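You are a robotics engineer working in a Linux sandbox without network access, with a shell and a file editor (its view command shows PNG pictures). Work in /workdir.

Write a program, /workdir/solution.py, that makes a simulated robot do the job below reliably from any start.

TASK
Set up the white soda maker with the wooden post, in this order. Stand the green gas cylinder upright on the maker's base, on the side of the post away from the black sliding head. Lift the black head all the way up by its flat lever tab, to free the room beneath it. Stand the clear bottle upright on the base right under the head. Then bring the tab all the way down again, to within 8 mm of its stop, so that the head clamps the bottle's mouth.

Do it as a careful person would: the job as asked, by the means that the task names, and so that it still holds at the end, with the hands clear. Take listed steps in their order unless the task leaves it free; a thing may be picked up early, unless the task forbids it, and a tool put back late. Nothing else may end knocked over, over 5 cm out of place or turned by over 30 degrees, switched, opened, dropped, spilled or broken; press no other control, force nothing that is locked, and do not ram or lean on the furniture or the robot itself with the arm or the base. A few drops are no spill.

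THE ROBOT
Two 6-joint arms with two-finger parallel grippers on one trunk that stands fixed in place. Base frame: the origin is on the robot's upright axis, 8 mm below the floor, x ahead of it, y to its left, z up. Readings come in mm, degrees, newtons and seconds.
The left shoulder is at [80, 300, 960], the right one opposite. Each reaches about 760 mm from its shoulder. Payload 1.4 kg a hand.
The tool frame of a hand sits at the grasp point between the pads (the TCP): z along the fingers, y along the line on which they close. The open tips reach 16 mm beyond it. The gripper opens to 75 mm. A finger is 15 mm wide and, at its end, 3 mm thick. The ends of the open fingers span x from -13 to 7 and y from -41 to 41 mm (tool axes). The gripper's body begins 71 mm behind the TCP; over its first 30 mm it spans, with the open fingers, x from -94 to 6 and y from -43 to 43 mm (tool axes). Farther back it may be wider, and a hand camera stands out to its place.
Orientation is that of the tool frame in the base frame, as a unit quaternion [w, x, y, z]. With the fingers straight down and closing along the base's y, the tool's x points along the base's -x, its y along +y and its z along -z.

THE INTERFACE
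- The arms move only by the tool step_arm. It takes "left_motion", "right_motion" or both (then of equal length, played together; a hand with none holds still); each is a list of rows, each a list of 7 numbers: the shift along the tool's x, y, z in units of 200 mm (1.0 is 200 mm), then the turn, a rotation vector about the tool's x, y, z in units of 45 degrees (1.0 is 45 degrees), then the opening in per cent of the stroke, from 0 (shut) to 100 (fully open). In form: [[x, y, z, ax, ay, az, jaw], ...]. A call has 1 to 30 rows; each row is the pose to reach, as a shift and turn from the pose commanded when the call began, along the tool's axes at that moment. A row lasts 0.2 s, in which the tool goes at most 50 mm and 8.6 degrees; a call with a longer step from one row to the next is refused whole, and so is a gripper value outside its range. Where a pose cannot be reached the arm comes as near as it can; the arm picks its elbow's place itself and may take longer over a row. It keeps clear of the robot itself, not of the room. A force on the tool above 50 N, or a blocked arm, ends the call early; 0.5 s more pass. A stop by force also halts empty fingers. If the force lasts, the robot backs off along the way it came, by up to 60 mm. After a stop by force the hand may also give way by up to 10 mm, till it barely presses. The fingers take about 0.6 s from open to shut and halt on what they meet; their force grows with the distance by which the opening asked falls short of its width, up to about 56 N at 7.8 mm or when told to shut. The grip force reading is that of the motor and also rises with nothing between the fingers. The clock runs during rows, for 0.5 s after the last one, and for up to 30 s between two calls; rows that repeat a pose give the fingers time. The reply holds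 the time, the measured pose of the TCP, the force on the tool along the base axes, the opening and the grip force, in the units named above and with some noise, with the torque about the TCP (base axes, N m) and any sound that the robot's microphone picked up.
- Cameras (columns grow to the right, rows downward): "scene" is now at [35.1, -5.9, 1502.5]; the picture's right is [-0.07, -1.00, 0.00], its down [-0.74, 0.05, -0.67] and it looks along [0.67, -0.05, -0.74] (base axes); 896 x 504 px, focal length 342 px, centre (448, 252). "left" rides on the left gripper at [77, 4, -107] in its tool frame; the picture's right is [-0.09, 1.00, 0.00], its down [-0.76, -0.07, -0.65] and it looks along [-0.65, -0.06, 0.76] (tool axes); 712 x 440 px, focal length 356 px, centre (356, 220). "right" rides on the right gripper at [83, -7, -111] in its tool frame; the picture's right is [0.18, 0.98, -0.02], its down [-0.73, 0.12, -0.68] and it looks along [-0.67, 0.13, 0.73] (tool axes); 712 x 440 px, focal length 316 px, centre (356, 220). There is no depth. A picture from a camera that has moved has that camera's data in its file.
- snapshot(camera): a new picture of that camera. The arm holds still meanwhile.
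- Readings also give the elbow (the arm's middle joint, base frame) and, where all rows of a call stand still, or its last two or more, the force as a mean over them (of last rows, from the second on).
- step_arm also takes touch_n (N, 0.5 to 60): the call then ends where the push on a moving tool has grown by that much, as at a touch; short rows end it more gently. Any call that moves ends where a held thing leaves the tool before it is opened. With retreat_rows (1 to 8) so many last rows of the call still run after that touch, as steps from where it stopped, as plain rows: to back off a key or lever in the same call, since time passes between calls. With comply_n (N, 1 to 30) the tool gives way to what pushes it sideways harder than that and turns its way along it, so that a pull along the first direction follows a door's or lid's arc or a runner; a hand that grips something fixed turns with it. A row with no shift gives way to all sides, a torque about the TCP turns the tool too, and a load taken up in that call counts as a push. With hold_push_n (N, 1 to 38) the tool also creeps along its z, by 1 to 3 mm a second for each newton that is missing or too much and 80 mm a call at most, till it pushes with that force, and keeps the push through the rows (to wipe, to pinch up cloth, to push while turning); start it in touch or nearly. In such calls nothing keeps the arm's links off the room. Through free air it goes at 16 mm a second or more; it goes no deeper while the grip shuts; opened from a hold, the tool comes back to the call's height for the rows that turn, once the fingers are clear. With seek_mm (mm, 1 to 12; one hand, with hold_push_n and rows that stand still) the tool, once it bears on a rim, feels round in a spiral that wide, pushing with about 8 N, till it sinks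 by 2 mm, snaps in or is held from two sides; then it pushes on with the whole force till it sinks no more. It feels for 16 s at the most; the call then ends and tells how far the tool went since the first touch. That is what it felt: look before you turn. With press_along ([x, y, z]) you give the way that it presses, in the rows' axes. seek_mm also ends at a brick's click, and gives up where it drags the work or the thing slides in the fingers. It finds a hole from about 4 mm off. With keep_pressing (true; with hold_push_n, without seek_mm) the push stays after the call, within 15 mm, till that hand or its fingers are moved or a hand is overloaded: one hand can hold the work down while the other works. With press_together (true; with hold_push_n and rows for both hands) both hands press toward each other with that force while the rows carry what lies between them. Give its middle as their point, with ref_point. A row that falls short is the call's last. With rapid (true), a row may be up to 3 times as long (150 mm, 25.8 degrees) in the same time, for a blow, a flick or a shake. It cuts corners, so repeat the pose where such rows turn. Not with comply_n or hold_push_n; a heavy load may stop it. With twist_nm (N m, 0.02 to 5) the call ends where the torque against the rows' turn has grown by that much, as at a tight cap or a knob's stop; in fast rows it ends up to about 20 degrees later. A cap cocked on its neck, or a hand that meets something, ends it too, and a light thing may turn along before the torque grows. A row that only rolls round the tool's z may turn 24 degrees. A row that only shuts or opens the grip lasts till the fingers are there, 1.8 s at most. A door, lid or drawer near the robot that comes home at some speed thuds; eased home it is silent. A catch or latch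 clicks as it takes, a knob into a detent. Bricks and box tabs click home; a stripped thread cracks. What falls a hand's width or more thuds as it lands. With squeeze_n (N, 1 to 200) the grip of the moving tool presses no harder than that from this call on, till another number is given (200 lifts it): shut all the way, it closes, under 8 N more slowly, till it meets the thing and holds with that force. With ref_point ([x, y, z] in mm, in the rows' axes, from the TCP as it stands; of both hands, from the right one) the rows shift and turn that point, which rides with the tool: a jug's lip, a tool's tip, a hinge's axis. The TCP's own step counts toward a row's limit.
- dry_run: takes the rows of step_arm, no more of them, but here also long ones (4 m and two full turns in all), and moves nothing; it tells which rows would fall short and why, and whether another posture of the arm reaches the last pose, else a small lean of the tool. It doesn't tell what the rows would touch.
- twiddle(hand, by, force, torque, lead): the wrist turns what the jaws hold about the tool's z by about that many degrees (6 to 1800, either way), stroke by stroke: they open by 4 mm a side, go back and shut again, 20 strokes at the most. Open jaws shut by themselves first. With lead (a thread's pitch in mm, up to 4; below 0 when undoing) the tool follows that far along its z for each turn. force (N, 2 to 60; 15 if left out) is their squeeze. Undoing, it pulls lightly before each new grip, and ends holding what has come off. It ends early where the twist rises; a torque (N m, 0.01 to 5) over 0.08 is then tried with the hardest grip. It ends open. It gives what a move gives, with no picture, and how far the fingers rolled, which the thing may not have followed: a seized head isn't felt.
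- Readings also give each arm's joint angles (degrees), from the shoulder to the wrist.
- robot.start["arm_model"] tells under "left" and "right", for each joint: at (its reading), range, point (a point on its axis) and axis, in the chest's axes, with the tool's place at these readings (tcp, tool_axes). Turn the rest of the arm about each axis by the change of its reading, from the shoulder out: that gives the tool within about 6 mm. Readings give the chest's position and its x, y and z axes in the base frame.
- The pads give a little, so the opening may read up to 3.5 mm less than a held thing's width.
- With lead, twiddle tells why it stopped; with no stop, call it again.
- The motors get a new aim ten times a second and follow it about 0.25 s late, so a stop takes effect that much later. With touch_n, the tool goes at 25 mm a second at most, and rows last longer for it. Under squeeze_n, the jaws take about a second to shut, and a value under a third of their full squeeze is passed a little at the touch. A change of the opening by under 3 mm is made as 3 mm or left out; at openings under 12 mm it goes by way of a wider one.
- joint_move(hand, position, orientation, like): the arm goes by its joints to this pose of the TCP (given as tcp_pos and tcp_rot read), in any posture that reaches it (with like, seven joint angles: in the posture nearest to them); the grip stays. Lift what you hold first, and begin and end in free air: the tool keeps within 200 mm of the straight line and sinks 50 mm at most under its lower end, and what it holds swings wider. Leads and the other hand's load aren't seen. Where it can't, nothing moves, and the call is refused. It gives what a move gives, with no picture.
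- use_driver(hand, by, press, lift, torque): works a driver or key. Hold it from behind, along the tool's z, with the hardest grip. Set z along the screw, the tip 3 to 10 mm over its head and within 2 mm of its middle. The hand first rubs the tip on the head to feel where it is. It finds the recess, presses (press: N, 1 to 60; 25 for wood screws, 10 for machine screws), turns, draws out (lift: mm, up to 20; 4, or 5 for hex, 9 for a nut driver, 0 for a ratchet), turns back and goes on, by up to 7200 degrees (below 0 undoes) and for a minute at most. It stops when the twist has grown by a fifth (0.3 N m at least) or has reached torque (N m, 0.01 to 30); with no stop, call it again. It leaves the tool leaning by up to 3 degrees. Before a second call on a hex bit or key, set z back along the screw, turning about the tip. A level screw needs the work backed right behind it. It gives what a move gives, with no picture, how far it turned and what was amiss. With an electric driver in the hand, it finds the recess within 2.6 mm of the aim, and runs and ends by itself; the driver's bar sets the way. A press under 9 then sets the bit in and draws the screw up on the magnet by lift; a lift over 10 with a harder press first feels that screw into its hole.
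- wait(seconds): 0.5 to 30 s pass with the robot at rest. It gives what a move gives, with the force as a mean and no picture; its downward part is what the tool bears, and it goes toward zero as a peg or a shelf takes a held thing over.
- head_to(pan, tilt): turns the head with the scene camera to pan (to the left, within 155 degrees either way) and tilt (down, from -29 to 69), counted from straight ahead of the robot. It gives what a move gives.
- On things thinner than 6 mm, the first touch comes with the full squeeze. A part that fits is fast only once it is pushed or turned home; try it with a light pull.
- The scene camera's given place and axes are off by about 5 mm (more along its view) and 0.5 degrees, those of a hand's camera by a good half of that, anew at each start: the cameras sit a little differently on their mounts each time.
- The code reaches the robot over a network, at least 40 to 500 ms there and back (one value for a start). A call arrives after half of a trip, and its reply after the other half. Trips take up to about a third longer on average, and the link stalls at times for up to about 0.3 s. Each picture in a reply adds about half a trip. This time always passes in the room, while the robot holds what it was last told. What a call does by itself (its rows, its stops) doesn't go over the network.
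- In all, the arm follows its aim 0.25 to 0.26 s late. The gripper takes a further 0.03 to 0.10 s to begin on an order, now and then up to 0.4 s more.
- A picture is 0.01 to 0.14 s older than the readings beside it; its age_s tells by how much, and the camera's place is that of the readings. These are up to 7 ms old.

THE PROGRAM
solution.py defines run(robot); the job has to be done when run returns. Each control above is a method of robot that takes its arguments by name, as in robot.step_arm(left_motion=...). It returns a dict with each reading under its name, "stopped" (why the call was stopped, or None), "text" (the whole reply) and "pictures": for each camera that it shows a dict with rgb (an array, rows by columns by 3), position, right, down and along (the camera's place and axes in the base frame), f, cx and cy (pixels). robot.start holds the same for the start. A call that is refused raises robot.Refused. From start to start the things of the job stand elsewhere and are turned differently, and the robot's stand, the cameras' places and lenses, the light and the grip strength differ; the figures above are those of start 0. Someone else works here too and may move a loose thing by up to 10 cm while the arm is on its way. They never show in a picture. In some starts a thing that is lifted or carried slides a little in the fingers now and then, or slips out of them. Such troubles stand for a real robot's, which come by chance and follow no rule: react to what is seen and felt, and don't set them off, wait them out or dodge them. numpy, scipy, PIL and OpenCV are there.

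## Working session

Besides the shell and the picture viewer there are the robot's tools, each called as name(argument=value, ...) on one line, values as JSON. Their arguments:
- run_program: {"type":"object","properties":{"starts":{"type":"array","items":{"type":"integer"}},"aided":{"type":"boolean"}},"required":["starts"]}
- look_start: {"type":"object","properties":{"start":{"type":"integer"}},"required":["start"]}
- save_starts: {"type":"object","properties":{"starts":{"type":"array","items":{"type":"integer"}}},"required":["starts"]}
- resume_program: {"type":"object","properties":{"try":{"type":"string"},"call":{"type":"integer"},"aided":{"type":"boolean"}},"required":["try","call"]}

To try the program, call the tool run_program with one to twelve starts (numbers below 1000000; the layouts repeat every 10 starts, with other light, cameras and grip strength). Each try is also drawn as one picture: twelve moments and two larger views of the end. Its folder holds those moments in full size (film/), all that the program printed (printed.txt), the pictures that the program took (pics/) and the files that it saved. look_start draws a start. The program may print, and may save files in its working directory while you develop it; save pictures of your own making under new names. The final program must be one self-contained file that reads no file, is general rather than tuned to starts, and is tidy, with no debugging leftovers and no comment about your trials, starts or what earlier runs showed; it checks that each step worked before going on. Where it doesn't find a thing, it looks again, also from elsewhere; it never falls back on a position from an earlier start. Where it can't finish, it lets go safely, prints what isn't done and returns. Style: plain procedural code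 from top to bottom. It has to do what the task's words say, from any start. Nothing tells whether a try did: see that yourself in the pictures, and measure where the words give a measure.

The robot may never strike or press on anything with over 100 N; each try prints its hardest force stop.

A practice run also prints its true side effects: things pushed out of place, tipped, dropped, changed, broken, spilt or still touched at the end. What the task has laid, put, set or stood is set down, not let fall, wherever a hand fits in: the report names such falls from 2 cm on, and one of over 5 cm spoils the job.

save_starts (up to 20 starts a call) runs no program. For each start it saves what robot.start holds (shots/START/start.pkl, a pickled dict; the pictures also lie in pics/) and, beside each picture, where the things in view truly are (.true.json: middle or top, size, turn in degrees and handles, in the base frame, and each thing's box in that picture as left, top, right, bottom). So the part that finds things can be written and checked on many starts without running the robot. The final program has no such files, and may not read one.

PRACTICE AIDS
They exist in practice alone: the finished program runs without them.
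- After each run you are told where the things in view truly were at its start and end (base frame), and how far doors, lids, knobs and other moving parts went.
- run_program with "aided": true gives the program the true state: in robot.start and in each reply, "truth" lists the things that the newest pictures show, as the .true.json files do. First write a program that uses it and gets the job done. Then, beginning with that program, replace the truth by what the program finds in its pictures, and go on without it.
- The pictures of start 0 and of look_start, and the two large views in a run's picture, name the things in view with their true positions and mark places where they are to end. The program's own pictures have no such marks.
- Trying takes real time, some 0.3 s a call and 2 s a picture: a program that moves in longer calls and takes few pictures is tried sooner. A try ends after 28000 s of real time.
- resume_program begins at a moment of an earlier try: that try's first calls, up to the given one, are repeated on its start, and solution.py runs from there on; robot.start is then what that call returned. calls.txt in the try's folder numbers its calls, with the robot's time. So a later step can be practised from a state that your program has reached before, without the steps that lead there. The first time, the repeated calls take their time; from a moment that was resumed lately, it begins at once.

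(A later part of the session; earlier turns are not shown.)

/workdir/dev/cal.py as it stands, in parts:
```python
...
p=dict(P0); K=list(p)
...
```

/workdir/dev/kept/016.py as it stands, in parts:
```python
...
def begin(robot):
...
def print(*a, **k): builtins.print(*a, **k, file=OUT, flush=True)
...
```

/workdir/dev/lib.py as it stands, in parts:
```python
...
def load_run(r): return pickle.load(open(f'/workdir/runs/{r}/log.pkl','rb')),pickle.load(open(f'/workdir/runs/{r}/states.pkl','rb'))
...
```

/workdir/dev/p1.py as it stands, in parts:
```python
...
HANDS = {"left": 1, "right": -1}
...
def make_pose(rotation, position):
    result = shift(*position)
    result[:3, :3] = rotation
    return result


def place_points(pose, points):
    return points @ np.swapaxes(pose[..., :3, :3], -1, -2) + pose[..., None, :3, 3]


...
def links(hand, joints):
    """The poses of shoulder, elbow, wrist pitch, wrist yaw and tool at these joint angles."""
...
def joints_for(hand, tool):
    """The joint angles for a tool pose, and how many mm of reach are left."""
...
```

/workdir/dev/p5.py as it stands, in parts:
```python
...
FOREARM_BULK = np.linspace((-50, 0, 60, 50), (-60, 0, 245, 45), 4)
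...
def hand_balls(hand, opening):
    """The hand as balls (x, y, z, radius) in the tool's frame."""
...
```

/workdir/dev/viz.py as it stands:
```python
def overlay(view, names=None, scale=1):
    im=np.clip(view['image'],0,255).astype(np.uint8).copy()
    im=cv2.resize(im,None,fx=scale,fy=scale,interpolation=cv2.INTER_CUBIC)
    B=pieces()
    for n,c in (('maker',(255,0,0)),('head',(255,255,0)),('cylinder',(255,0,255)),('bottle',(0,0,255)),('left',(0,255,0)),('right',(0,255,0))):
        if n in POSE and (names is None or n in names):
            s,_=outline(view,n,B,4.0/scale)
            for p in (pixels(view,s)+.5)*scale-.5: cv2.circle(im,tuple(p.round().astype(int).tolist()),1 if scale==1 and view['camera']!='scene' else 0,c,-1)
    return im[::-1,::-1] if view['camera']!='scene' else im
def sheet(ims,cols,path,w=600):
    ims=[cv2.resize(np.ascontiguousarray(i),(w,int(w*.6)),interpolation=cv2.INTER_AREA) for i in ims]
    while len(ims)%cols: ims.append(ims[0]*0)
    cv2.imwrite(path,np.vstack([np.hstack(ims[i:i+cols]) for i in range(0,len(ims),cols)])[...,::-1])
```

```bash
cd /workdir; cat dev/p6.py
```

```text
# ---------------------------------------------------------------- looking

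def park(robot, hand):
    side = HANDS[hand]
    swing(robot, hand, shift(230, side * 520, 1020) @ facing(side * 35, 55))
    ARM[hand]["parked"] = True


def survey(robot):
    """With both arms out of the way, find the three things and map what else stands on the table."""
    views = []
    for pan in (-59, -41, -23, 49, 31, 13, -5):
        robot.head_to(pan=pan, tilt=38)
        views.append((abs(pan + 5), pan, look(robot, "scene")))
    views = [entry[-1] for entry in sorted(views)]
    if not any(search([view], "maker", 0.55) for view in views):
        raise RuntimeError("the soda maker is not to be seen")
    POSE.setdefault("head", POSE["maker"])
    free = {"scene mount": (5, 5, 7, 0.5, 0.5, 0.5), "table": (15, 15, 10, 0, 0, 0), "maker": (3, 3, 0, 0, 0, 2)}
    fit(views, ["maker"], free, 12)
    for name in PROFILE:
        if not any(search(views[k:] + views[:k], name, 0.45) for k in (0, 3, 4)):
            raise RuntimeError(f"the {name} is not to be seen")
    fit(views, ["maker", *PROFILE], {**free, **dict.fromkeys(PROFILE, (5, 3, 0, 0, 0, 0))}, 1)
    find_head(views[:3])
    map_clutter(raised_points(views[0], views[1:]))


def find_head(views):
    """Measure how far the head is lifted."""
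    scores = {}
    for lift in range(0, STROKE + 1, 2):
        POSE["head"] = POSE["maker"] @ shift(z=lift)
        scores[lift] = match(views, "head")
    POSE["head"] = POSE["maker"] @ shift(z=max(scores, key=scores.get))
    fit(views, ["head"], {"head": (0, 0, 2, 0, 0, 0)}, 0)


def observe(robot, hand, *needed):
    """Bring the model in line with new pictures, in which the needed things have to show."""
    views = [look(robot, "scene"), look(robot, hand)]
    free = {hand: (3, 3, 3, 1, 1, 1), "maker": (1.5, 1.5, 0, 0, 0, 0.7), "head": (0, 0, 1, 0, 0, 0)}
    for name in PROFILE:
        free[name] = (6, 1, 3, 0, 2.5, 1) if PARENT[name] == hand else (3, 3, 0, 0, 0, 0)
    fit(views, [hand, *SOLIDS], free)
    for name in needed:
        if match(views, name) < 0.42:
            raise RuntimeError(f"the {name} is not where it was")
    return views


def lookout(hand):
    place = np.array([330, HANDS[hand] * 300 + 0.3 * POSE["maker"][1, 3], POSE["maker"][2, 3] + 240])
    return shift(*place) @ facing(bearing(POSE["maker"][:3, 3] - place), 30)


def put_away(robot, hand):
    if not ARM[hand]["parked"]:
        move(robot, hand, way_to(hand, lookout(hand)))
        park(robot, hand)


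def bring_out(robot, hand):
    """Make this the working hand, and learn from its camera how far it lies from its readings."""
    for other in HANDS:
        if other != hand and not ARM[other]["posted"]:
            put_away(robot, other)
    if ARM[hand]["parked"]:
        swing(robot, hand, lookout(hand))
        ARM[hand]["parked"] = False
        view = look(robot, hand)
        fit([view], [hand], {hand + " mount": (3, 3, 4, 0.3, 0.3, 0.3)})
        fit([view], list(SOLIDS), {hand: (4, 4, 5, 3, 3, 3)}, 200)


def better_hand(plan, *details):
    return min(HANDS, key=lambda hand: plan(hand, *details)[0] + 0.03 * ARM[hand]["parked"])


# ---------------------------------------------------------------- the steps of the job

def reach(robot, hand, name, offset):
    """Bring the fingers round a thing, looking again on the way."""
    move(robot, hand, way_to(hand, backed(POSE[name] @ offset, STAND_OFF)))
    for distance in (60, 0, 0):
        observe(robot, hand, name)
        move(robot, hand, [backed(POSE[name] @ offset, distance)], 60)
        settle(robot, hand)


def heave(robot, hand, distance, limit):
    """Raise or lower the tool by this much, with a force that grows up to the limit. Tells whether it got there."""
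    arm, way = ARM[hand], np.sign(distance)
    start, level, gone, gain = aim(hand), POSE[hand][2, 3], 0.0, 0.0
    while gone < abs(distance) and abs(arm["load"]) < limit:
        load = arm["load"] + way * (0.8 if gain < 3 else 0)
        move(robot, hand, [shift(z=way * min(gone + 8, abs(distance) + 4)) @ start], 50, load)
        gain = way * (POSE[hand][2, 3] - level) - gone
        gone += gain
    return gone >= abs(distance)


def unload(robot, hand):
    """Stop leading the arm, so that it stays where it is once it lets go."""
    goal = aim(hand)
    ARM[hand]["lag"] = FRICTION
    move(robot, hand, [shift(z=POSE[hand][2, 3] - goal[2, 3]) @ goal], 50, 0.0)


def holding_at(hand, name, pose):
    """The tool pose that brings the held thing to this pose in the maker's frame."""
    return POSE["maker"] @ pose @ relative(POSE[name], POSE[hand])


def pick_up(robot, hand, name, grasp):
    ARM[hand]["opening"] = 75.0
    reach(robot, hand, name, grasp)
    grip(robot, hand, 0.0)
    radii, heights = np.transpose(PROFILE[name])
    if abs(ARM[hand]["width"] - 2 * np.interp(grasp[2, 3], heights, radii)) > 9:
        raise RuntimeError(f"the fingers did not get the {name}")
    PARENT[name] = hand
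    set_pose(name, POSE[hand] @ shift(y=-relative(POSE[hand], POSE[name] @ grasp)[1, 3]) @ relative(POSE[hand], POSE[name]))
    if not heave(robot, hand, CARRY_HEIGHT - 4, 20):
        raise RuntimeError(f"the {name} does not come up")


def set_down(robot, hand, name, pose):
    move(robot, hand, [holding_at(hand, name, pose)], 25, ARM[hand]["load"] - 2)
    PARENT[name] = "maker" if pose[2, 3] > DECK / 2 else "table"
    unload(robot, hand)
    grip(robot, hand, RELEASE[name])
    set_pose(name, shift(*POSE[name][:2, 3], POSE["maker"][2, 3] + pose[2, 3]))


def draw_back(robot, hand):
    move(robot, hand, [backed(POSE[hand], STAND_OFF)], 70)


def stand(robot, name):
    """Stand the cylinder or the bottle on the base, in its slot."""
    hand = better_hand(plan_stand, name)
    bring_out(robot, hand)
    observe(robot, hand, "maker", name)
    risk, grasp, turned, side = plan_stand(hand, name)
    if risk > 10:
        raise RuntimeError(f"no hand has room to bring the {name} to the base")
    pick_up(robot, hand, name, grasp)
    beside, over_rim, slot = way_in(name, side) @ turned
    observe(robot, hand, name)
    move(robot, hand, way_to(hand, holding_at(hand, name, shift(z=CARRY_HEIGHT) @ beside)), 90)
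    move(robot, hand, [holding_at(hand, name, shift(z=DECK + 12) @ beside)], 50)
    observe(robot, hand, "maker", name)
    move(robot, hand, [holding_at(hand, name, shift(z=DECK + 12) @ beside)], 50)
    settle(robot, hand)
    for height, pose in ((9, over_rim), (2, slot)):
        glide(robot, hand, holding_at(hand, name, shift(z=DECK + height) @ pose))
        observe(robot, hand, "maker", name)
        glide(robot, hand, holding_at(hand, name, shift(z=DECK + 2) @ pose))
    set_down(robot, hand, name, shift(z=DECK) @ slot)
    draw_back(robot, hand)
    observe(robot, hand, "maker", name)


def poise(robot, hand, kind):
    """Bring the shut fingers to where a push begins."""
    bring_out(robot, hand)
    observe(robot, hand, "maker")
    risk, offset = plan_push(hand, kind)
    if risk > 10:
        raise RuntimeError(f"the {hand} hand has no room at the {PUSHES[kind][0]}")
    ARM[hand]["opening"] = 0.0
    reach(robot, hand, PUSHES[kind][0], offset)


def slide_head(robot, hand, way, helper=None):
    """Push the tab up (way 1) or down (way -1), harder and harder, till the head rests against its stop."""
    start, level, distance = aim(hand), POSE[hand][2, 3], travel(way)
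    limit = strength(hand, ARM[hand]["joints"], way)
    if helper:
        leverage = (in_maker(helper)[1] + TIPPING_EDGE) / (in_maker(hand)[1] + TIPPING_EDGE)
        most = strength(helper, ARM[helper]["joints"], -1)
        limit = min(limit, most * leverage + 8)
    force, gone, stalls = 6.0, 0.0, 0
    while stalls < 2:
        move(robot, hand, [shift(z=way * (POISE + gone + 12)) @ start], 40, way * 2.5)
        peaks = {hand: way * force}
        if helper:
            peaks[helper] = -np.clip((force - 4) / leverage, 8, most)
        thrust(robot, peaks)
        gain = way * (POSE[hand][2, 3] - level) - POISE - gone
        gone += gain
        if gone > distance + 15:
            raise RuntimeError("the fingers have missed the tab")
        stalls += gain < 1.5 and (gone > distance - 7 or force >= limit)
        force = min(force + 3 * (gain < 8 and not stalls), limit)
    move(robot, hand, [shift(z=way * gone) @ start], 40, 0.0)


def check_head(robot, hand, way):
    """Take the hand off the tab and see whether the head is at its stop."""
    draw_back(robot, hand)
    POSE["head"] = POSE["maker"] @ shift(z=STROKE * (way > 0))
    find_head(observe(robot, hand, "maker"))
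    if travel(way) > HEAD_SLACK:
        raise RuntimeError(f"the head is {travel(way):.0f} mm short of its stop")


def lift_head(robot):
    """One hand lifts the tab while the other keeps the maker's base on the table."""
    hand, helper = min(itertools.permutations(HANDS),
                       key=lambda pair: plan_push(pair[0], "lift")[0] + plan_push(pair[1], "steady")[0] + 0.05 * HANDS[pair[1]])
    poise(robot, hand, "lift")
    offset = relative(POSE["head"], aim(hand))
    ARM[hand]["posted"] = True
    poise(robot, helper, "steady")
    above = aim(helper)
    move(robot, helper, [shift(z=-POISE) @ above], 40)
    move(robot, helper, [], load=-8.0)
    observe(robot, hand, "maker", "head")
    move(robot, hand, [POSE["head"] @ offset], 40)
    settle(robot, hand)
    slide_head(robot, hand, 1, helper)
    move(robot, helper, [], load=0.0)
    move(robot, helper, [shift(z=5) @ above], 40)
    draw_back(robot, helper)
    put_away(robot, helper)
    ARM[hand]["posted"] = False
    check_head(robot, hand, 1)


def lower_head(robot):
    hand = better_hand(plan_push, "lower")
    poise(robot, hand, "lower")
    slide_head(robot, hand, -1)
    check_head(robot, hand, -1)


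def in_slot(name):
    return np.linalg.norm(in_maker(name) - (0, SLOT_Y[name], DECK)) < 8


def steps_left():
    """What is still to do, in order, as (words, function, its further arguments)."""
    steps = []
    if not in_slot("cylinder"):
        steps.append(("stand the gas cylinder on the base", stand, "cylinder"))
    if not in_slot("bottle"):
        if travel(1) > HEAD_SLACK:
            steps.append(("lift the head", lift_head))
        steps.append(("stand the bottle under the head", stand, "bottle"))
    if not in_slot("bottle") or travel(-1) > HEAD_SLACK:
        steps.append(("bring the head down on the bottle", lower_head))
    return steps


def let_go(robot, hand):
    """Put down what the hand holds, where it stands firmly, and take the hand out of the way."""
    for name in held_by(hand):
        if ARM[hand]["width"] > 15:
            x, y, _ = in_maker(name)
            on_base = box_distance(np.array([x, y, DECK / 2]), BASE) < -9
            while not on_base and box_distance(np.array([x, y, 0]), BASE) < PROFILE[name][0][0] + 8:
                x -= 5
            turned = turn("z", bearing(relative(POSE["maker"], POSE[name])[:3, 0]))
            move(robot, hand, [holding_at(hand, name, shift(x, y, in_maker(name)[2]) @ turned)], 50)
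            set_down(robot, hand, name, shift(x, y, DECK * on_base) @ turned)
        else:
            PARENT[name] = "table"
            grip(robot, hand, RELEASE[name])
    unload(robot, hand)
    if ARM[hand]["width"] > ARM[hand]["opening"] + 8:
        grip(robot, hand, 70.0)
    if POSE[hand][0, 3] > 450:
        draw_back(robot, hand)
    put_away(robot, hand)


def run(robot):
    begin(robot)
    for hand in HANDS:
        move(robot, hand, [shift(-127, 0, 35) @ POSE[hand]])
        park(robot, hand)
    survey(robot)
    for _ in range(6):
        steps = steps_left()
        if not steps:
            break
        words, action, *arguments = steps[0]
        try:
            action(robot, *arguments)
        except (RuntimeError, robot.Refused) as trouble:
            print(f"Could not {words}: {trouble}.")
            for hand in sorted(HANDS, key=lambda hand: ARM[hand]["posted"]):
                ARM[hand]["posted"] = False
                if not ARM[hand]["parked"]:
                    let_go(robot, hand)
            survey(robot)
    for hand in HANDS:
        put_away(robot, hand)
```

```bash
cd /workdir; cat dev/wrap.py; cat dev/sum.py; cat dev/d.sh; cat dev/ed.py; cat dev/t5.py; ls runs; df -h . | tail -1
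```

```text
# ================= dev wrapper
import copy, pickle, traceback, time
np.set_printoptions(suppress=True, linewidth=220, precision=1)
import builtins
OUT = open('dbg.txt', 'w') if 'REPLAY' not in globals() else None
def print(*a, **k): builtins.print(*a, **k, file=OUT, flush=True)
LOG = []; TRUTH = {}; VIEWS = []; STATES = {}
class Spy:
    def __init__(s, robot):
        s.r = robot; s.start = robot.start; s.Refused = robot.Refused; s.n = 0; s.note(robot.start)
        LOG.append(('start', {}, robot.start))
    def note(s, r):
        for t in r.get('truth') or []: TRUTH[t['name']] = dict(t, n=s.n)
        if 'time_s' in r: s.last = r
    def __getattr__(s, name):
        def call(**kw):
            try: r = getattr(s.r, name)(**kw)
            except s.Refused as e:
                LOG.append((name, kw, str(e))); print('REFUSED', name, e); raise
            s.n += 1; s.note(r); LOG.append((name, kw, r))
            if r['stopped']: print(s.n, 'STOPPED', r['stopped'])
            for k in r:
                if 'sound' in k or 'hear' in k: print(s.n, 'SOUND', r[k])
            return r
        return call
def true_poses():
    out = {}
    t = TRUTH.get('soda maker')
    if t: out['maker'] = shift(*t['centre'][:2], t['foot_top_z'][0]) @ turn('z', t['yaw'] + 180)
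    for k, y in (('soda maker bottle stand', 60), ('soda maker gas cylinder bay', -70)):
        u = TRUTH.get(k)
        if u and (not t or u['n'] > t['n']): out['maker'] = shift(*u['top']) @ turn('z', u['yaw'] + 180) @ shift(0, -y, -20); t = u
    return out
def report(robot, hand, tag, views=()):
    s = '%3d %-7s' % (robot.n, tag)
    if hand:
        a = ARM[hand]; s += '%s e%s miss%s L%.1f w%.0f' % (hand[0], a['error'], difference(a['goal'], a['reading'])[:3].round().astype(int), a['load'], a['width'])
    M = true_poses().get('maker')
    for name, tn in (('maker', None), ('head', 'soda maker sealing head'), ('cylinder', 'gas cylinder'), ('bottle', 'soda bottle')):
        if name not in POSE: continue
        s += ' |' + name[0]
        if views: s += ' ' + '/'.join('%d' % (100 * agreement(v, name)[0]) for v in views)
        t = TRUTH.get(tn)
        if name == 'maker':
            if M is not None: s += str(difference(M, POSE['maker'])[[0, 1, 2, 5]].round().astype(int))
        elif name == 'head': s += ' %.1f' % in_maker('head')[2] + (' T%.1f' % (44 - t['now']) if t else '')
        else:
            mid = (relative(POSE['maker'], POSE[name]) @ shift(z=PROFILE[name][-1][1] / 2))[:3, 3]
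            s += str(in_maker(name).round().astype(int)) + '%.0f' % lean(POSE[name])
            if t and M is not None: s += ' d%s%s' % ((mid - place_points(np.linalg.inv(M), np.array([t['centre']]))[0]).round().astype(int), t['tilt']) + ('?' if t['n'] < robot.n - 1 else '')
    print(' '.join(s.split()).replace('[ ', '['))
def hook(name, after=None, before=None):
    f = globals()[name]
    def g(*a, **k):
        if before: before(*a)
        r = f(*a, **k)
        if after: after(r, *a)
        return r
    globals()[name] = g
def seen_hook(r, robot, hand, *a):
    report(robot, hand, 'obs', r)
    STATES[robot.n] = copy.deepcopy((POSE, ARM, PARENT, TRUTH))
    if 'overlay' in globals(): VIEWS.append((robot.n, [overlay(v, scale=2 if v['camera'] == 'scene' else 1) for v in r]))
_observe = observe
def observe(robot, hand, *needed):
    LOOKS.clear()
    try: return _observe(robot, hand, *needed)
    finally: seen_hook(LOOKS[-2:], robot, hand)
LOOKS = []
hook('look', lambda r, *a: LOOKS.append(r))
hook('survey', lambda r, robot, *a: report(robot, None, 'survey'))
hook('heave', lambda r, robot, hand, *a: print(robot.n, 'heave', np.round(a, 1), r, 'L%.1f z%.0f' % (ARM[hand]['load'], POSE[hand][2, 3] - POSE['maker'][2, 3]), 'F', robot.last[hand + '_wrist_force']))
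hook('best_choice', lambda r, f, *a: print('   ', f.__qualname__.split('.')[0], '%.2f' % r[0], r[1].round()))
hook('stand', None, lambda robot, name: print('== stand', name, robot.last['time_s']))
hook('poise', None, lambda robot, *a: print('== poise', a, robot.last['time_s']))
hook('thrust', lambda r, robot, p: print(robot.n, 'thrust', *['%s %.0f %s' % (h[0], f, (relative(POSE['maker'], POSE[h]) @ shift(z=16))[:3, 3]) for h, f in p.items()]))
_run = run
def run(robot):
    spy = Spy(robot)
    try:
        _run(spy)
    except Exception:
        print(traceback.format_exc()[-600:])
    finally:
        if 'overlay' not in globals(): pickle.dump(LOG, open('log.pkl', 'wb')); pickle.dump(STATES, open('states.pkl', 'wb'))
import pickle,glob,sys,re,numpy as np
for d in sorted(glob.glob(f'/workdir/runs/{sys.argv[1]}_*'),key=lambda d:int(d.split('start')[-1])):
    t=open(d+'/dbg.txt').read(); L=t.split('\n')
    F=[int(m.group(1)) for l in L for m in [re.match(r'\d+ thrust \w (-?\d+)',l)] if m]
    obs=[l for l in L if ' obs ' in l or 'survey' in l]
    print(d.split('start')[-1],'F up %d down %d'%(max(F+[0]),min(F+[0])),re.sub(r' \d+/\d+','',obs[-1][obs[-1].index('|h'):]) if obs else '',' '.join(''.join(x[0] for x in m) for m in re.findall(r"poise \('(\w+)', '(\w+)'",t)))
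    n=0
    for l in L:
        if re.match(r'\d+ ',l): n=l.split()[0]
        if re.search('Could|REFUSED|Error|SOUND|Not done',l): print('   ',n,l[:150])
# d.sh run from to [c|b|h|all]
k=${4:-c}
awk -v a=$2 -v b=$3 '{ if ($1+0>0) n=$1+0; if (n>=a && n<=b) print }' /workdir/runs/$1/dbg.txt | case $k in c) sed 's/|b .*//; s/|b\[.*//; s/|h [^|]*//';; b) sed 's/|c[^|]*//';; h) sed 's/|c.*//';; *) cat;; esac | sed 's/\. / /g; s/\.\]/]/g; s/  */ /g'
def sub(f,a,b):
    f='/workdir/dev/'+f; s=open(f).read(); assert s.count(a)==1,(f,a,s.count(a)); open(f,'w').write(s.replace(a,b))
def fn(f,name,text):
    import re
    f='/workdir/dev/'+f; s=open(f).read(); m=re.search(r'^def '+name+r'\(.*?(?=\n\n\n|\Z)',s,re.S|re.M); assert m,name
    s=s[:m.start()]+text.strip('\n')+s[m.end():]
    open(f,'w').write(re.sub(r'\n{4,}','\n\n\n',s).rstrip('\n')+'\n')
import pickle,glob,json,time,sys,types
exec(''.join(open(f'dev/p{i}.py').read() for i in range(1,7)))
np.set_printoptions(suppress=True,linewidth=200,precision=1)
_bc=best_choice
def best_choice(*a):
    t=time.time(); r=_bc(*a); print('%.2f'%r[0],r[1].round().astype(int).tolist(),end=' '); return r
for n in range(10+int(sys.argv[1]),20,2):
    L=pickle.load(open(f'runs/004_start{n}/log.pkl','rb')); s=L[0][1]
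    robot=types.SimpleNamespace(start=s); POSE.clear(); begin(robot); V=[]
    try:
        a,b,c=pickle.load(open(f'/tmp/st{n}.pkl','rb')); POSE.update(a); [ARM[h].update(b[h]) for h in b]; CLUTTER.update(c)
    except FileNotFoundError:
      for tag,r in L[1:]:
        if tag!='snap': take_reply(r); continue
        cam=list(r['pictures'])[0]; robot.snapshot=lambda camera:r; V.append(look(robot,cam))
        if len(V)==7:
            for name in('maker','cylinder','bottle'):
                search(V[-1],name); POSE['head']=POSE['maker']
            fit(V,['maker','head','cylinder','bottle'],{'scene mount':(5,5,7,.5,.5,.5),'table':(15,15,10,0,0,0),'maker':(3,3,0,0,0,2),'cylinder':(5,3,0,0,0,0),'bottle':(5,3,0,0,0,0)},1)
            map_clutter(raised_points(V[-1],V[:-1])); break
      pickle.dump((POSE,ARM,CLUTTER),open(f'/tmp/st{n}.pkl','wb'))
    def pp(h,k):
        r,T=plan_push(h,k); name,way=PUSHES[k][:2]; T=POSE[name]@T
        print('F%.0f |'%strength(h,np.array([shift(z=way*12)@T,shift(z=way*(12+44*(name=='head')))@T]),way),end=' ')
    POSE['cylinder']=POSE['maker']@shift(0,-72,20); B=POSE['bottle']
    print('\n',n,'up ',end=' '); pp('left','lift'); pp('right','steady')
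    if n in (14,15,16,17):
        print('\n   swap',end=' '); pp('right','lift'); pp('left','steady')
        POSE['bottle']=shift(0,0,2000)
        print('\n   free',end=' '); pp('left','lift'); pp('right','lift'); pp('left','steady')
    POSE['head']=POSE['maker']@shift(0,0,44)
    POSE['bottle']=POSE['maker']@shift(0,60,20)
    print('\n    dwn',end=' '); [pp(h,'lower') for h in HANDS]
002_start0
004_start10
004_start11
004_start12
004_start13
004_start14
004_start15
004_start16
004_start17
004_start18
004_start19
005_start0
006_start0
007_start0
008_start1
008_start10
008_start2
008_start3
008_start4
008_start5
008_start6
008_start7
008_start8
008_start9
009_start10
009_start20
009_start30
010_start10
010_start20
010_start30
011_start10
012_start10
013_start10
014_start1
014_start10
014_start2
014_start3
014_start4
014_start5
014_start6
014_start7
014_start8
014_start9
015_start10
016_start4
016_start6
016_start7
016_start8
016_start9
/dev/vda        252G  8.0G   74G  10% /
```

```bash
cd /workdir; cat dev/cal.py; cat dev/lib.py; python3 dev/sum.py 016
```

```text
exec(open('/workdir/dev/lib.py').read())
P0=dict(bx=70,by=115,bz=20,br=9,px0=-48,px1=48,py0=-27.5,py1=3.5,pr=7,rx0=-49.5,rx1=49.5,ry0=-110,ry1=99,rz0=295,rz1=335,rr=13,
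  tx=23,ty=134,tz0=228,tz1=240,dr=25,dz0=222,dz1=246,dy=60,rod=8,
  cf=28,c1=29,cz1=205,c2=22,cz2=223,c3=11,cz3=241,c4=11.2,cz4=265,
  f0=31,f1=35,f2=35.5,f3=33,f4=36.3,z4=122,f45=31,f5=20,z5=180,f6=20.3,z6=200,k1=0,fs=0)
try: P0.update(pickle.load(open('/tmp/cal.pkl','rb')))
except FileNotFoundError: pass
def shapes(p):
    g=types.SimpleNamespace(**p)
    C=[(g.cf,0),(g.c1,4),(g.c1,g.cz1),(g.c2,g.cz2),(g.c3,g.cz3),(g.c4,g.cz4)]
    B=[(g.f0,0),(g.f1,9),(g.f2,28),(g.f3,68),(g.f4,g.z4),(g.f45,142),(g.f5,g.z5),(g.f6,g.z6)]
    return {'maker':[box_points((-g.bx,-g.by,0),(g.bx,g.by,g.bz),min(g.br,9.5)),box_points((g.px0,g.py0,10),(g.px1,g.py1,305),g.pr),box_points((g.rx0,g.ry0,g.rz0),(g.rx1,g.ry1,g.rz1),g.rr),ring_points(BUTTON,30)],
      'head':[box_points((-g.tx,80,g.tz0),(g.tx,g.ty,g.tz1),3),ring_points([(g.dr,g.dz0),(g.dr,g.dz1)],g.dy),ring_points([(g.rod,240),(g.rod,290)],g.dy)],
      'cylinder':[ring_points(C[:5]),ring_points(C[4:])],'bottle':[ring_points(B[:4]),ring_points(B[3:7]),ring_points(B[6:])]}
OBS=[]
for run in sys.argv[1:]:
    L,S=load_run(run); ns=sorted(S)
    for j,n in enumerate(ns):
        V,T=restore(L,S,n)
        if not all(k in T and T[k]['n']>=n-1 for k in('gas cylinder','soda bottle','soda maker sealing head')): continue
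        h=V[1]['camera']; near=min(np.linalg.norm((POSE[h]-POSE[k])[:2,3]) for k in PROFILE)
        if near>130 and j%2: continue
        pts=[(T[k].get('top') or T[k]['centre'])[:2]+[y] for k,y in(('soda maker',0),('soda maker bottle stand',60),('soda maker gas cylinder bay',-70),('soda maker sealing head',79)) if k in T and T[k]['n']>=n-1]
        if len(pts)<3: continue
        pts=np.array(pts); u=T['soda maker bottle stand']; yaw=u['yaw']+180
        sl=np.polyfit(pts[:,2],pts[:,:2],1)[0]; yaw+=np.clip((bearing(sl)-90-yaw+180)%360-180,-.6,.6)/2
        c=(pts[:,:2]-pts[:,2:]*[-np.sin(np.radians(yaw)),np.cos(np.radians(yaw))]).mean(0)
        X=POSE['maker']@np.linalg.inv(shift(*c,u['top'][2]-20)@turn('z',yaw))
        held=held_by(h)
        for k,tn in(('cylinder','gas cylinder'),('bottle','soda bottle')):
            H=PROFILE[k][-1][1]/2; c=(X@shift(*T[tn]['centre']))[:3,3]
            if k not in held: c[2]=POSE[k][2,3]+H
            POSE[k]=make_pose(POSE[k][:3,:3],c)@shift(z=-H)
        POSE['head']=POSE['maker']@shift(z=44-T['soda maker sealing head']['now'])
        OBS.append([V,copy.deepcopy(POSE),copy.deepcopy(ARM),h,{k:max(T[tn]['tilt'],.5)*(k in held) for k,tn in(('cylinder','gas cylinder'),('bottle','soda bottle'))},None])
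print(len(OBS))
for k in PROFILE: PARENT[k]='table'
def pivot(name): return shift(*(POSE[name]@shift(z=PROFILE[name][-1][1]/2*1 if name in PROFILE else 0))[:3,3])
p=dict(P0); K=list(p)
for it in range(5):
    sh=shapes(p); SOLIDS.update({k:[solid(x) for x in v] for k,v in sh.items()}); dsh=[shapes({**p,k:p[k]+.2}) for k in K]
    A=np.eye(len(K))/1.5**2; b=np.zeros(len(K)); Q=[]
    for o in OBS:
        V,ps,a,h,tilt,tot=o; POSE.update(ps); ARM.update(a)
        free={h:(5,5,5,2,2,2),h+' mount':(1,1,1,.2,.2,.2),'scene mount':(3,3,3,.2,.2,.2),'maker':(.3,.3,0,0,0,.2),'head':(0,0,.1,0,0,0),**{k:(.4,.4,.4*(t>0),2*t,2*t,0) for k,t in tilt.items()}}
        tot=np.zeros(6*len(free)) if tot is None else tot; rows=[]; B=pieces()
        for v in V:
            for name in [h,*SOLIDS]:
                ev=evidence([v],[name],free,12)
                if not ev: continue
                seen,nn=outline(v,name,B,2.5 if v['camera']=='scene' else 4.0); J=np.zeros((len(seen),len(K))); sp=pixels(v,seen)
                if name!=h:
                    X=relative(eye(v),POSE[name]); pl=np.c_[nn,-(nn*seen[:,:2]).sum(1)/seen[:,2]]*v['f']/seen[:,2:]
                    sup=lambda s:np.array([(pl@place_points(X,x).T).max(1) for x in s[name]])
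                    s0=sup(sh); which=abs(s0).argmin(0)
                    for i,d in enumerate(dsh):
                        if any((x!=y).any() for x,y in zip(d[name],sh[name])):
                            # move of the nearest surface: use nearest corners along the tangent plane
                            for bi,(x,y) in enumerate(zip(sh[name],d[name])):
                                m=which==bi
                                if not m.any() or (x==y).all(): continue
                                cx=place_points(X,x); dd=(y-x)@X[:3,:3].T; gap=pl[m]@cx.T; gap=(gap.max(1,keepdims=True)-gap)/np.linalg.norm(pl[m],axis=1)[:,None]
                                w=np.exp(-gap/.15)/(np.linalg.norm(cx-seen[m][:,None],axis=2)+1); J[m,i]=(w*(pl[m]@dd.T)).sum(1)/w.sum(1)/.2
                if v['camera']!='scene':
                    r=(sp-v['centre']); J[:,K.index('k1')]=(r*nn).sum(1)*(r**2).sum(1)/v['f']**2*.01; J[:,K.index('fs')]=(r*nn).sum(1)*.01
                e,off,st,bl=ev; rows.append((e,J,off-(J[:,-2:]@[p['k1'],p['fs']])[:,None],st,bl))
        e,J,off,st,bl=[np.concatenate(c) for c in zip(*rows)]; s=np.zeros(len(tot))
        for width in ((5,4,3,2,1.5,1.2) if it==0 else (2,1.5,1.2,1)):
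            li=st**2*np.exp(-.5*((off-(e@s)[:,None])/bl[:,None]/width)**2); w=li/(6*(li.sum(1)+.03)*bl**2)[:,None]; W=w.sum(1); y=(w*off).sum(1)
            N=(e.T*W)@e+np.eye(len(s)); g=y@e-tot; s=np.linalg.solve(N,g)
        C=(J.T*W)@e; A+=(J.T*W)@J-C@np.linalg.solve(N,C.T); b+=y@J-C@s; Q.append((N,g,C,free,tot))
    d=np.linalg.solve(A,b)*1.4
    for o,(N,g,C,free,tot) in zip(OBS,Q):
        s=np.linalg.solve(N,g-C.T@d); o[5]=tot+s; POSE.update(o[1])
        for (node,spread),part in zip(free.items(),s.reshape(-1,6)):
            fr=pivot(node); set_pose(node,fr@nudged(np.eye(4),part*spread)@relative(fr,POSE[node]))
        o[1]=dict(POSE)
    for k,x in zip(K,d): p[k]+=x
    print(it,'max step %.2f %s'%(abs(d).max(),K[abs(d).argmax()]),flush=True)
print(' '.join('%s=%.1f'%kv for kv in p.items())); pickle.dump(p,open('/tmp/cal.pkl','wb'))
import pickle,glob,time,sys,types,copy
exec(''.join(open(f'/workdir/dev/p{i}.py').read() for i in range(1,7))+open('/workdir/dev/viz.py').read())
np.set_printoptions(suppress=True,linewidth=200,precision=1)
def load_run(r): return pickle.load(open(f'/workdir/runs/{r}/log.pkl','rb')),pickle.load(open(f'/workdir/runs/{r}/states.pkl','rb'))
def restore(L,S,n):
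    p,a,par,T=copy.deepcopy(S[n]); POSE.clear(); POSE.update(p); ARM.update(a); PARENT.update(par)
    ok=[e for e in L if not isinstance(e[2],str)]
    V=[look(types.SimpleNamespace(snapshot=lambda camera,r=e[2]:r),e[1]['camera']) for e in ok[n-1:n+1]]
    return V,T
4 F up 0 down 0 |h 0.3 T0.0 |c[2 -69 20]0 d[-2 1 0]0 |b[-111 238 0]0 d[2 1 0]0 rl ls rl ls rl ls rl ls rl ls
    96 Could not lift the head: the left hand has no room at the maker.
    141 Could not lift the head: the left hand has no room at the maker.
    182 Could not lift the head: the left hand has no room at the maker.
    221 Could not lift the head: the left hand has no clear way.
    261 Could not lift the head: the left hand has no room at the maker.
6 F up 24 down -18 |h 0.1 T0.0 |c[2 -71 20]0 d[-1 1 -1]0 |b[5 61 20]0 d[-4 -1 0]0 ll rs rl rl ls
    292 Could not lift the head: stopped in row 28 (left hand): the force on the tool passed its limit at 58 N (the readings are from after the stop); the com
    292     raise RuntimeError(f"the {hand} hand has no clear way")
    292 RuntimeError: the left hand has no clear way
7 F up 27 down -18 |h 0.9 T0.0 |c[4 -73 20]0 d[1 0 0]0 |b[12 55 20]0 d[-2 -2 0]0 ll rs rl
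    222 Could not stand the bottle under the head: stopped in row 6 (right hand): the held thing left the tool; the commanded pose is now the measured one.
8 F up 24 down -21 |h -0.2 T0.0 |c[2 -75 20]0 d[-1 0 0]0 |b[3 60 20]0 d[-1 0 0]0 ll rs ll
9 F up 21 down 0 |h 0.9 T1.4 |c[2 -74 20]0 d[-3 0 0]0 |b[-72 232 0]0 d[-3 -2 0]0 ll rs ll rs ll rs ll rs ll rs
    98 Could not lift the head: the right hand has no room at the maker.
    139 Could not lift the head: the right hand has no room at the maker.
    222 Could not lift the head: the head is 44 mm short of its stop.
    261 Could not lift the head: the right hand has no room at the maker.
    301 Could not lift the head: the right hand has no room at the maker.
```

```bash
cd /workdir; export OMP_NUM_THREADS=1 OPENBLAS_NUM_THREADS=1; ls /tmp/*.pkl; python3 -c "
import pickle;p=pickle.load(open('/tmp/cal.pkl','rb'));print(' '.join('%s=%.1f'%kv for kv in p.items()))"; cp /tmp/cal.pkl dev/cal1.pkl; time python3 dev/cal.py 016_start6 016_start7 016_start8 015_start10
```

```text
/tmp/cal.pkl
/tmp/st10.pkl
/tmp/st11.pkl
/tmp/st12.pkl
/tmp/st13.pkl
/tmp/st14.pkl
/tmp/st15.pkl
/tmp/st16.pkl
/tmp/st17.pkl
/tmp/st18.pkl
/tmp/st19.pkl
bx=70.0 by=115.0 bz=20.1 br=10.6 px0=-45.1 px1=44.8 py0=-29.9 py1=4.8 pr=7.8 rx0=-50.2 rx1=49.8 ry0=-109.6 ry1=104.9 rz0=295.1 rz1=335.1 rr=14.2 tx=24.4 ty=133.7 tz0=228.6 tz1=239.7 dr=25.5 dz0=222.6 dz1=245.8 dy=60.1 rod=7.4 cf=26.7 c1=28.7 cz1=209.8 c2=23.9 cz2=218.1 c3=11.7 cz3=239.9 c4=10.5 cz4=265.3 f0=32.9 f1=36.1 f2=36.2 f3=35.7 f4=36.7 z4=126.2 f45=31.9 f5=20.8 z5=181.6 f6=20.9 z6=200.4 k1=0.1 fs=-0.0
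143
0 max step 0.89 z4
1 max step 0.75 z4
2 max step 1.04 z4
3 max step 0.88 z4
4 max step 0.65 z4
bx=70.0 by=115.0 bz=20.1 br=10.6 px0=-44.9 px1=44.8 py0=-29.9 py1=4.8 pr=7.7 rx0=-50.1 rx1=49.9 ry0=-109.7 ry1=104.9 rz0=295.0 rz1=335.1 rr=14.3 tx=24.3 ty=133.5 tz0=228.6 tz1=239.7 dr=25.4 dz0=222.5 dz1=245.8 dy=60.0 rod=7.7 cf=26.6 c1=28.7 cz1=209.7 c2=24.1 cz2=217.9 c3=11.7 cz3=239.9 c4=10.5 cz4=265.2 f0=32.9 f1=36.0 f2=36.1 f3=35.9 f4=36.6 z4=130.4 f45=32.6 f5=20.9 z5=180.3 f6=20.9 z6=200.4 k1=0.0 fs=0.0
real	1m44.092s
user	1m40.555s
sys	0m1.762s
```

```bash
cd /workdir; bash dev/d.sh 016_start9 70 225 h | cut -c1-170; bash dev/d.sh 016_start4 70 100 h | cut -c1-170
```

```text
75 obs r e[-2.2 2 -2 1.3 2.4 7 ] miss[1 1 -4] L0.0 w70 |m 75/75[1 0 5 0] |h 94/61 -0.3 T0.0 
 plan_push 0.29 [ -9 117 -16 10 91]
 plan_push 0.75 [-50 68 22 21 83]
 plan_push 560.46 [ -9 113 -21 32 14]
 plan_push 0.09 [-50 82 44 -3 90]
== poise ('left', 'lift') 88.5
 way_to 0.01 [-7 11 2]
81 obs l e[-2.1 1.1 1.3 -0.2 0.2 -2.5] miss[1 2 -3] L0.0 w75 |m 77/76[2 0 5 0] |h 93/56 -0.5 T0.0 
 plan_push 0.29 [ -5 118 -19 10 91]
 way_to 0.11 [ -1 -35 15]
84 obs l e[4.3 0.3 -1.6 0.2 0.5 -1.1] miss[-1 0 2] L0.0 w0 |m 72/81[2 0 5 0] |h 93/76 -0.7 T0.0 
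87 obs l e[5 1.7 -3 0.6 0.3 -1.4] miss[-2 0 1] L0.0 w0 |m 75/75[2 0 5 -1] |h 91/80 -1.3 T0.0 
91 obs l e[7.5 -1 -3.3 1.5 0.1 -0.9] miss[0 0 2] L0.0 w0 |m 76/86[2 0 5 -1] |h 87/55 -1.7 T0.0 
== poise ('right', 'steady') 116.8
98 obs r e[-4.4 -0.5 1.6 0.3 1.3 7.1] miss[2 -2 -3] L0.0 w70 |m 75/68[2 0 5 0] |h 90/57 -1.2 T0.0 
 plan_push 41.38 [-50 40 17 46 80]
Could not lift the head: the right hand has no room at the maker.
 way_to 0.00 [4 5 0]
 way_to 0.05 [ -1 -36 18]
119 survey |m[2 0 5 0] |h -0.4 T0.0 
 plan_push 0.34 [ -4 116 -18 7 92]
 plan_push 0.81 [-50 65 22 22 86]
 plan_push 608.62 [ -9 113 -17 24 47]
 plan_push 0.09 [-50 78 45 -3 90]
== poise ('left', 'lift') 144.2
123 obs l e[-0.6 -0.1 2.3 -0.1 0.2 -2.5] miss[1 2 -3] L0.0 w0 |m 78/75[2 0 5 0] |h 92/48 -0.9 T0.0 
 plan_push 0.28 [ -5 120 -19 10 90]
 way_to 0.12 [ -1 -36 16]
126 obs l e[5.7 -0.6 -1.5 0.5 0.5 -1.3] miss[-1 0 1] L0.0 w0 |m 75/78[1 0 5 0] |h 92/77 -0.8 T0.0 
129 obs l e[6.4 -0.1 -2.5 0.6 0.3 -1.4] miss[-1 0 1] L0.0 w0 |m 77/74[2 0 5 -1] |h 92/80 -1.2 T0.0 
133 obs l e[8.6 -2.6 -2.6 1.5 0.2 -0.9] miss[0 0 2] L0.0 w0 |m 78/84[2 0 5 -1] |h 86/58 -1.8 T0.0 
== poise ('right', 'steady') 174.2
139 obs r e[-4.9 -0.1 2.4 0.3 1.3 7.1] miss[2 -2 -3] L0.0 w70 |m 78/65[2 0 5 -1] |h 90/48 -1.3 T0.0 
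 plan_push 72.80 [-50 50 15 47 74]
Could not lift the head: the right hand has no room at the maker.
 way_to 0.00 [4 5 0]
 way_to 0.05 [ -2 -37 18]
160 survey |m[2 0 5 0] |h -0.5 T0.0 
 plan_push 0.28 [ -6 120 -14 13 93]
 plan_push 0.82 [-50 61 23 20 86]
 plan_push 598.12 [ -9 113 -11 19 95]
 plan_push 0.09 [-50 75 43 -1 90]
== poise ('left', 'lift') 201.3
164 obs l e[0.4 -0.4 1.6 -0.1 0.1 -2.5] miss[1 2 -3] L0.0 w0 |m 77/76[2 0 5 0] |h 91/58 -0.5 T0.0 
 plan_push 0.29 [ -9 119 -9 13 92]
 way_to 0.01 [ 1 -2 0]
167 obs l e[6.3 2.1 -1.5 0.5 0.3 -1 ] miss[-1 0 0] L0.0 w0 |m 73/82[1 0 5 0] |h 91/71 -0.9 T0.0 
170 obs l e[6.3 -0.2 -1.9 0.8 0.4 -1.3] miss[0 0 0] L0.0 w0 |m 74/77[1 0 5 -1] |h 91/67 -1.3 T0.0 
173 obs l e[8.3 -2.9 -3.7 1.4 -0.1 -0.9] miss[0 0 2] L0.0 w0 |m 75/80[2 0 5 -1] |h 86/63 -2.4 T0.0 
== poise ('right', 'steady') 229.8
179 obs r e[-2.5 -4.1 -2.2 -0.2 0.8 6.8] miss[2 -2 -3] L0.0 w70 |m 75/65[2 0 5 -1] |h 90/57 -1.8 T0.0 
 plan_push 3.82 [-50 41 19 32 91]
 way_to 18.11 [ -11 -112 57]
182 obs r e[-0.9 -7 2 0.2 1.6 5.2] miss[-1 0 3] L0.0 w0 |m 74/74[2 0 5 -1] |h 90/0 -1.6 T0.0 
186 obs r e[1.6 -5.7 1.8 1.2 1.7 5.5] miss[0 1 0] L0.0 w0 |m 76/86[1 0 5 0] |h 92/0 -1.2 T0.0 
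189 obs r e[3.5 -0.4 0.2 2.5 1.8 5.9] miss[1 -1 2] L0.0 w0 |m 78/92[1 0 5 0] |h 91/0 -1.0 T0.0 
196 obs l e[7.9 -2.9 -4.5 1.5 -0 -0.9] miss[0 0 -1] L0.0 w0 |m 75/80[2 0 5 -1] |h 85/59 -2.4 T0.0 
199 thrust l 6 [ -9.1 119.8 222.8] r -8 [-53.2 40 20.8]
201 thrust l 9 [ -9 119.9 222.8] r -8 [-53.2 40 21 ]
203 thrust l 12 [ -9 120 223.1] r -13 [-53 40.1 21 ]
205 thrust l 15 [ -9.1 120.3 223.3] r -18 [-53 40.2 21 ]
207 thrust l 18 [ -9.1 120.2 223.5] r -21 [-53 40.2 20.9]
209 thrust l 21 [ -9.1 120.2 223.6] r -21 [-53.1 40.5 20.7]
211 thrust l 21 [ -9.1 119.9 223.8] r -21 [-52.8 40.4 20.8]
213 thrust l 21 [ -8.9 120 223.9] r -21 [-52.9 40.6 21 ]
 way_to 0.03 [ -4 -22 6]
222 obs l e[7.8 3 -2 0.8 0.4 -1 ] miss[-1 0 3] L0.0 w0 |m 77/84[2 0 5 -1] |h 9/9 43.7 T1.4 
Could not lift the head: the head is 44 mm short of its stop.
 way_to 0.01 [6 1 2]
73 obs r e[-0.7 -1.1 -0.5 -1.5 0.7 2.7] miss[0 0 0] L8.8 w58 |m 84/84[2 4 1 1] |h 82/0 -0.2 T0.0 
80 obs r e[-0.3 0 -2.9 -1.4 1.1 3.4] miss[1 0 -5] L0.0 w70 |m 84/75[2 4 1 1] |h 82/61 -0.2 T0.0 
 plan_push 0.62 [ -9 115 -20 8 -77]
 plan_push 0.08 [-50 60 44 0 -90]
 plan_push 0.39 [ 0 113 -19 6 -89]
 plan_push 0.19 [-47 95 27 3 -75]
== poise ('right', 'lift') 97.2
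82 obs r e[-0.2 -0.1 -3.1 -1.4 1.1 3.4] miss[1 0 -5] L0.0 w70 |m 84/76[2 4 1 1] |h 82/63 -0.2 T0.0 
 plan_push 0.39 [ -1 113 -16 6 -91]
 way_to 0.06 [-47 -7 17]
85 obs r e[6.7 1.7 -4 -1.1 1.1 0.7] miss[1 -1 1] L0.0 w0 |m 76/73[1 4 1 1] |h 82/86 0.6 T0.0 
88 obs r e[6.2 4.8 -4.5 -0.7 1.3 0.5] miss[0 0 1] L0.0 w0 |m 80/55[1 4 1 1] |h 82/90 0.5 T0.0 
91 obs r e[5.7 3.8 -4.7 -0.6 0.9 0.8] miss[-1 0 1] L0.0 w0 |m 79/48[1 4 1 2] |h 77/88 1.8 T0.0 
== poise ('left', 'steady') 117.1
96 obs l e[-9.5 2.4 10.9 -1.6 -1.2 0.7] miss[2 2 -3] L0.0 w75 |m 78/65[1 4 1 1] |h 82/54 0.6 T0.0 
 plan_push 315.67 [ -50 80 15 -0 -102]
Could not lift the head: the left hand has no room at the maker.
 way_to 0.00 [-0 -0 0]
 way_to 0.02 [ 7 3 18]
```

```bash
cd /workdir; bash dev/d.sh 016_start6 262 300 h | cut -c1-200; python3 - <<'P'
import scipy,glob,json,collections; print(scipy.__version__)
S=collections.Counter()
for f in glob.glob('shots/*/pics/*scene.true.json'):
    j=json.load(open(f)); j=j if isinstance(j,list) else j.get('things',j)
    for t in j:
        if t['name'] in('gas cylinder','soda bottle','soda maker'): S[t['name'],tuple(t['size'])]+=1
print(S)
P
cat dev/cmdlog.py
```

```text
268 obs l e[-6.3 2.6 2.7 1.9 -0.6 2.2] miss[-60 50 -2] L0.0 w0 |m 83/61[-1 -9 5 0] |h 90/0 0.4 T0.0 
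277 obs l e[-6.8 -2.4 5.8 0.7 0.9 2.8] miss[-101 91 -5] L0.0 w0 |m 82/74[-1 -9 5 0] |h 90/0 0.3 T0.0 
288 obs r e[0.1 -7.1 0.4 0.5 0.9 -0.3] miss[-1 -1 0] L0.0 w0 |m 82/53[-1 -9 5 0] |h 89/73 0.1 T0.0 
292 STOPPED stopped in row 28 (left hand): the force on the tool passed its limit at 58 N (the readings are from after the stop); the commanded pose is now the measured one
Could not lift the head: stopped in row 28 (left hand): the force on the tool passed its limit at 58 N (the readings are from after the stop); the commanded pose is now the measured one.
 way_to 181.64 [-49 -17 200]
 exception occurred:

Traceback (most recent call last):
 File "solution.py", line 1270, in run
 _run(spy)
 ~~~~^^^^^
 File "solution.py", line 1184, in run
 let_go(robot, hand)
 ~~~~~~^^^^^^^^^^^^^
 File "solution.py", line 1163, in let_go
 put_away(robot, hand)
 ~~~~~~~~^^^^^^^^^^^^^
 File "solution.py", line 946, in put_away
 move(robot, hand, way_to(hand, lookout(hand)))
 ~~~~~~^^^^^^^^^^^^^^^^^^^^^
 File "solution.py", line 829, in way_to
 raise RuntimeError(f"the {hand} hand has no clear way")
RuntimeError: the left hand has no clear way

1.16.1
Counter({('gas cylinder', (58.0, 58.0, 265.0)): 40, ('soda bottle', (74.0, 71.0, 200.0)): 40, ('soda maker', (140.0, 230.0, 335.0)): 16})
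import pickle,sys,glob
exec(open('dev/p1.py').read())
np.set_printoptions(suppress=True,linewidth=200,precision=1)
def pose(r,h): return make_pose(Rotation.from_quat(np.roll(r[h+'_tcp_rot'],-1)).as_matrix(),r[h+'_tcp_pos'])
L=pickle.load(open(sys.argv[1]+'/log.pkl','rb')); C={h:pose(L[0][2],h) for h in HANDS}; a,b=map(int,sys.argv[2:4])
for n,(name,kw,r) in enumerate(L):
    if isinstance(r,str): continue
    if name=='joint_move': h=kw['hand']; C[h]=make_pose(Rotation.from_quat(np.roll(kw['orientation'],-1)).as_matrix(),kw['position'])
    if name=='step_arm':
        h='left' if 'left_motion' in kw else 'right'
        P=[C[h]]+[C[h]@nudged(np.eye(4),np.array(row[:6])*np.repeat((200,45),3)) for row in kw[h+'_motion']]; C[h]=P[-1]
        qc,re=joints_for(h,np.array(P)); qm=joints_for(h,pose(r,h))[0]
        odd=[l for l in r['text'].split('\n') if not l.startswith(('left_','right_','chest','head pan','time_s','left joints allow','right joints allow'))]
        if a<=n<=b: print(n,h[0],len(P)-1,'reach %.0f'%re.min(),'qc',qc[-1].round(),'lag',qc[-1]-qm,odd)
```

```bash
cd /workdir; export OMP_NUM_THREADS=1; cat > /tmp/a.py <<'P'
exec(open('/workdir/dev/lib.py').read())
def pose(r,h): return make_pose(Rotation.from_quat(np.roll(r[h+'_tcp_rot'],-1)).as_matrix(),r[h+'_tcp_pos'])
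for run,a,b in (('016_start6',264,293),('016_start9',180,200),('016_start7',100,125),('016_start8',100,125)):
  L,S=load_run(run); L=[e for e in L if not isinstance(e[2],str)]; begin(types.SimpleNamespace(start=L[0][2]))
  print(run); last=None
  for n in range(a,b):
    r=L[n][2]
    if 'time_s' not in r: continue
    B={}
    for h in HANDS:
        T=pose(r,h); hb=hand_balls(h,0); q=joints_for(h,T)[0]
        B[h]=np.vstack([np.c_[place_points(T,hb[:,:3]),hb[:,3]],np.c_[place_points(links(h,q)[1],FOREARM_BULK[:,:3]),FOREARM_BULK[:,3]]]); loc=np.vstack([hb,FOREARM_BULK+1000])
    l,rr=B['left'],B['right']; D=np.linalg.norm(l[:,None,:3]-rr[:,:3],axis=2)-l[:,3:]-rr[:,3]; i,j=np.unravel_index(D.argmin(),D.shape)
    odd=[x for x in r['text'].split('\n') if not x.startswith(('left_','right_','chest','head pan','time_s','left joints allow','right joints allow'))]
    s='%.0f'%D.min(),loc[i].round(),loc[j].round(),odd
    if s[0]!=last: print(n,*s)
    last=s[0]
P
python3 /tmp/a.py | cut -c1-330
```

```text
016_start6
264 15 [-80.  34. -76.  17.] [ 940. 1000. 1245. 1045.] []
275 16 [-80.  34. -76.  17.] [ 940. 1000. 1245. 1045.] []
278 14 [-80.  34. -76.  17.] [ 940. 1000. 1245. 1045.] []
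279 19 [-80.  34. -76.  17.] [ 940. 1000. 1245. 1045.] []
280 20 [-80.  34. -76.  17.] [ 940. 1000. 1245. 1045.] []
283 19 [-80.  34. -76.  17.] [ 940. 1000. 1245. 1045.] []
284 20 [-80.  34. -76.  17.] [ 940. 1000. 1245. 1045.] []
285 31 [-80.  34. -76.  17.] [ 940. 1000. 1245. 1045.] []
286 49 [-80.  34. -76.  17.] [ 940. 1000. 1245. 1045.] []
291 67 [-80.  34. -76.  17.] [ 940. 1000. 1245. 1045.] []
292 151 [-80.  34. -76.  17.] [ 940. 1000. 1245. 1045.] ['stops so far: 1, the hardest at 58 N', 'stopped in row 28 (left hand): the force on the tool passed its limit at 58 N (the readings are from after the stop); the commanded pose is now the measured one']
016_start9
180 36 [-110.    0. -167.   40.] [ -8.  34. -76.  17.] []
183 27 [-110.    0. -167.   40.] [ -8.  34. -76.  17.] []
184 30 [-110.    0. -167.   40.] [ -8.  34. -76.  17.] []
190 41 [-110.    0. -167.   40.] [ -44.    0. -170.   36.] []
191 32 [-110.    0. -167.   40.] [ -44.    0. -170.   36.] []
192 33 [-110.    0. -167.   40.] [ -44.    0. -170.   36.] []
193 40 [-110.    0. -167.   40.] [ -44.    0. -170.   36.] []
194 44 [-110.    0. -167.   40.] [ -44.    0. -170.   36.] []
197 47 [-110.    0. -167.   40.] [ -44.    0. -170.   36.] []
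198 60 [-110.    0. -167.   40.] [ -44.    0. -170.   36.] []
016_start7
102 96 [-92.  22. -49.   0.] [-80.  34. -76.  17.] []
105 74 [-92.  22. -49.   0.] [-80.  34. -76.  17.] []
108 45 [-39.  -9. -20.   0.] [-80.  34. -76.  17.] []
109 47 [-39.  -9. -20.   0.] [-80.  34. -76.  17.] []
112 46 [-39.  -9. -20.   0.] [-80.  34. -76.  17.] []
113 47 [-48. -12. -28.   0.] [-80.  34. -76.  17.] []
117 48 [-48. -12. -28.   0.] [-80.  34. -76.  17.] []
118 49 [-48. -12. -28.   0.] [-80.  34. -76.  17.] []
119 54 [-68. -19. -42.   0.] [-80.  34. -76.  17.] []
120 55 [-68. -19. -42.   0.] [-80.  34. -76.  17.] []
122 56 [-68. -19. -42.   0.] [-80.  34. -76.  17.] []
016_start8
100 136 [  88.   -8. -114.   22.] [-92. -22. -49.   0.] []
103 91 [  88.   -8. -114.   22.] [-80. -34. -76.  17.] []
104 93 [  88.   -8. -114.   22.] [-80. -34. -76.  17.] []
106 90 [  88.   -8. -114.   22.] [-80. -34. -76.  17.] []
107 94 [  88.   -8. -114.   22.] [-80. -34. -76.  17.] []
108 92 [  88.   -8. -114.   22.] [-80. -34. -76.  17.] []
111 96 [  88.   -8. -114.   22.] [-80. -34. -76.  17.] []
112 94 [  88.   -8. -114.   22.] [-80. -34. -76.  17.] []
113 98 [  88.   -8. -114.   22.] [-80. -34. -76.  17.] []
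114 101 [  88.   -8. -114.   22.] [-80. -34. -76.  17.] []
117 98 [  88.   -8. -114.   22.] [-80. -34. -76.  17.] []
118 105 [  88.   -8. -114.   22.] [-80. -34. -76.  17.] []
119 106 [  88.   -8. -114.   22.] [-80. -34. -76.  17.] []
123 105 [  88.   -8. -114.   22.] [-80. -34. -76.  17.] []
```

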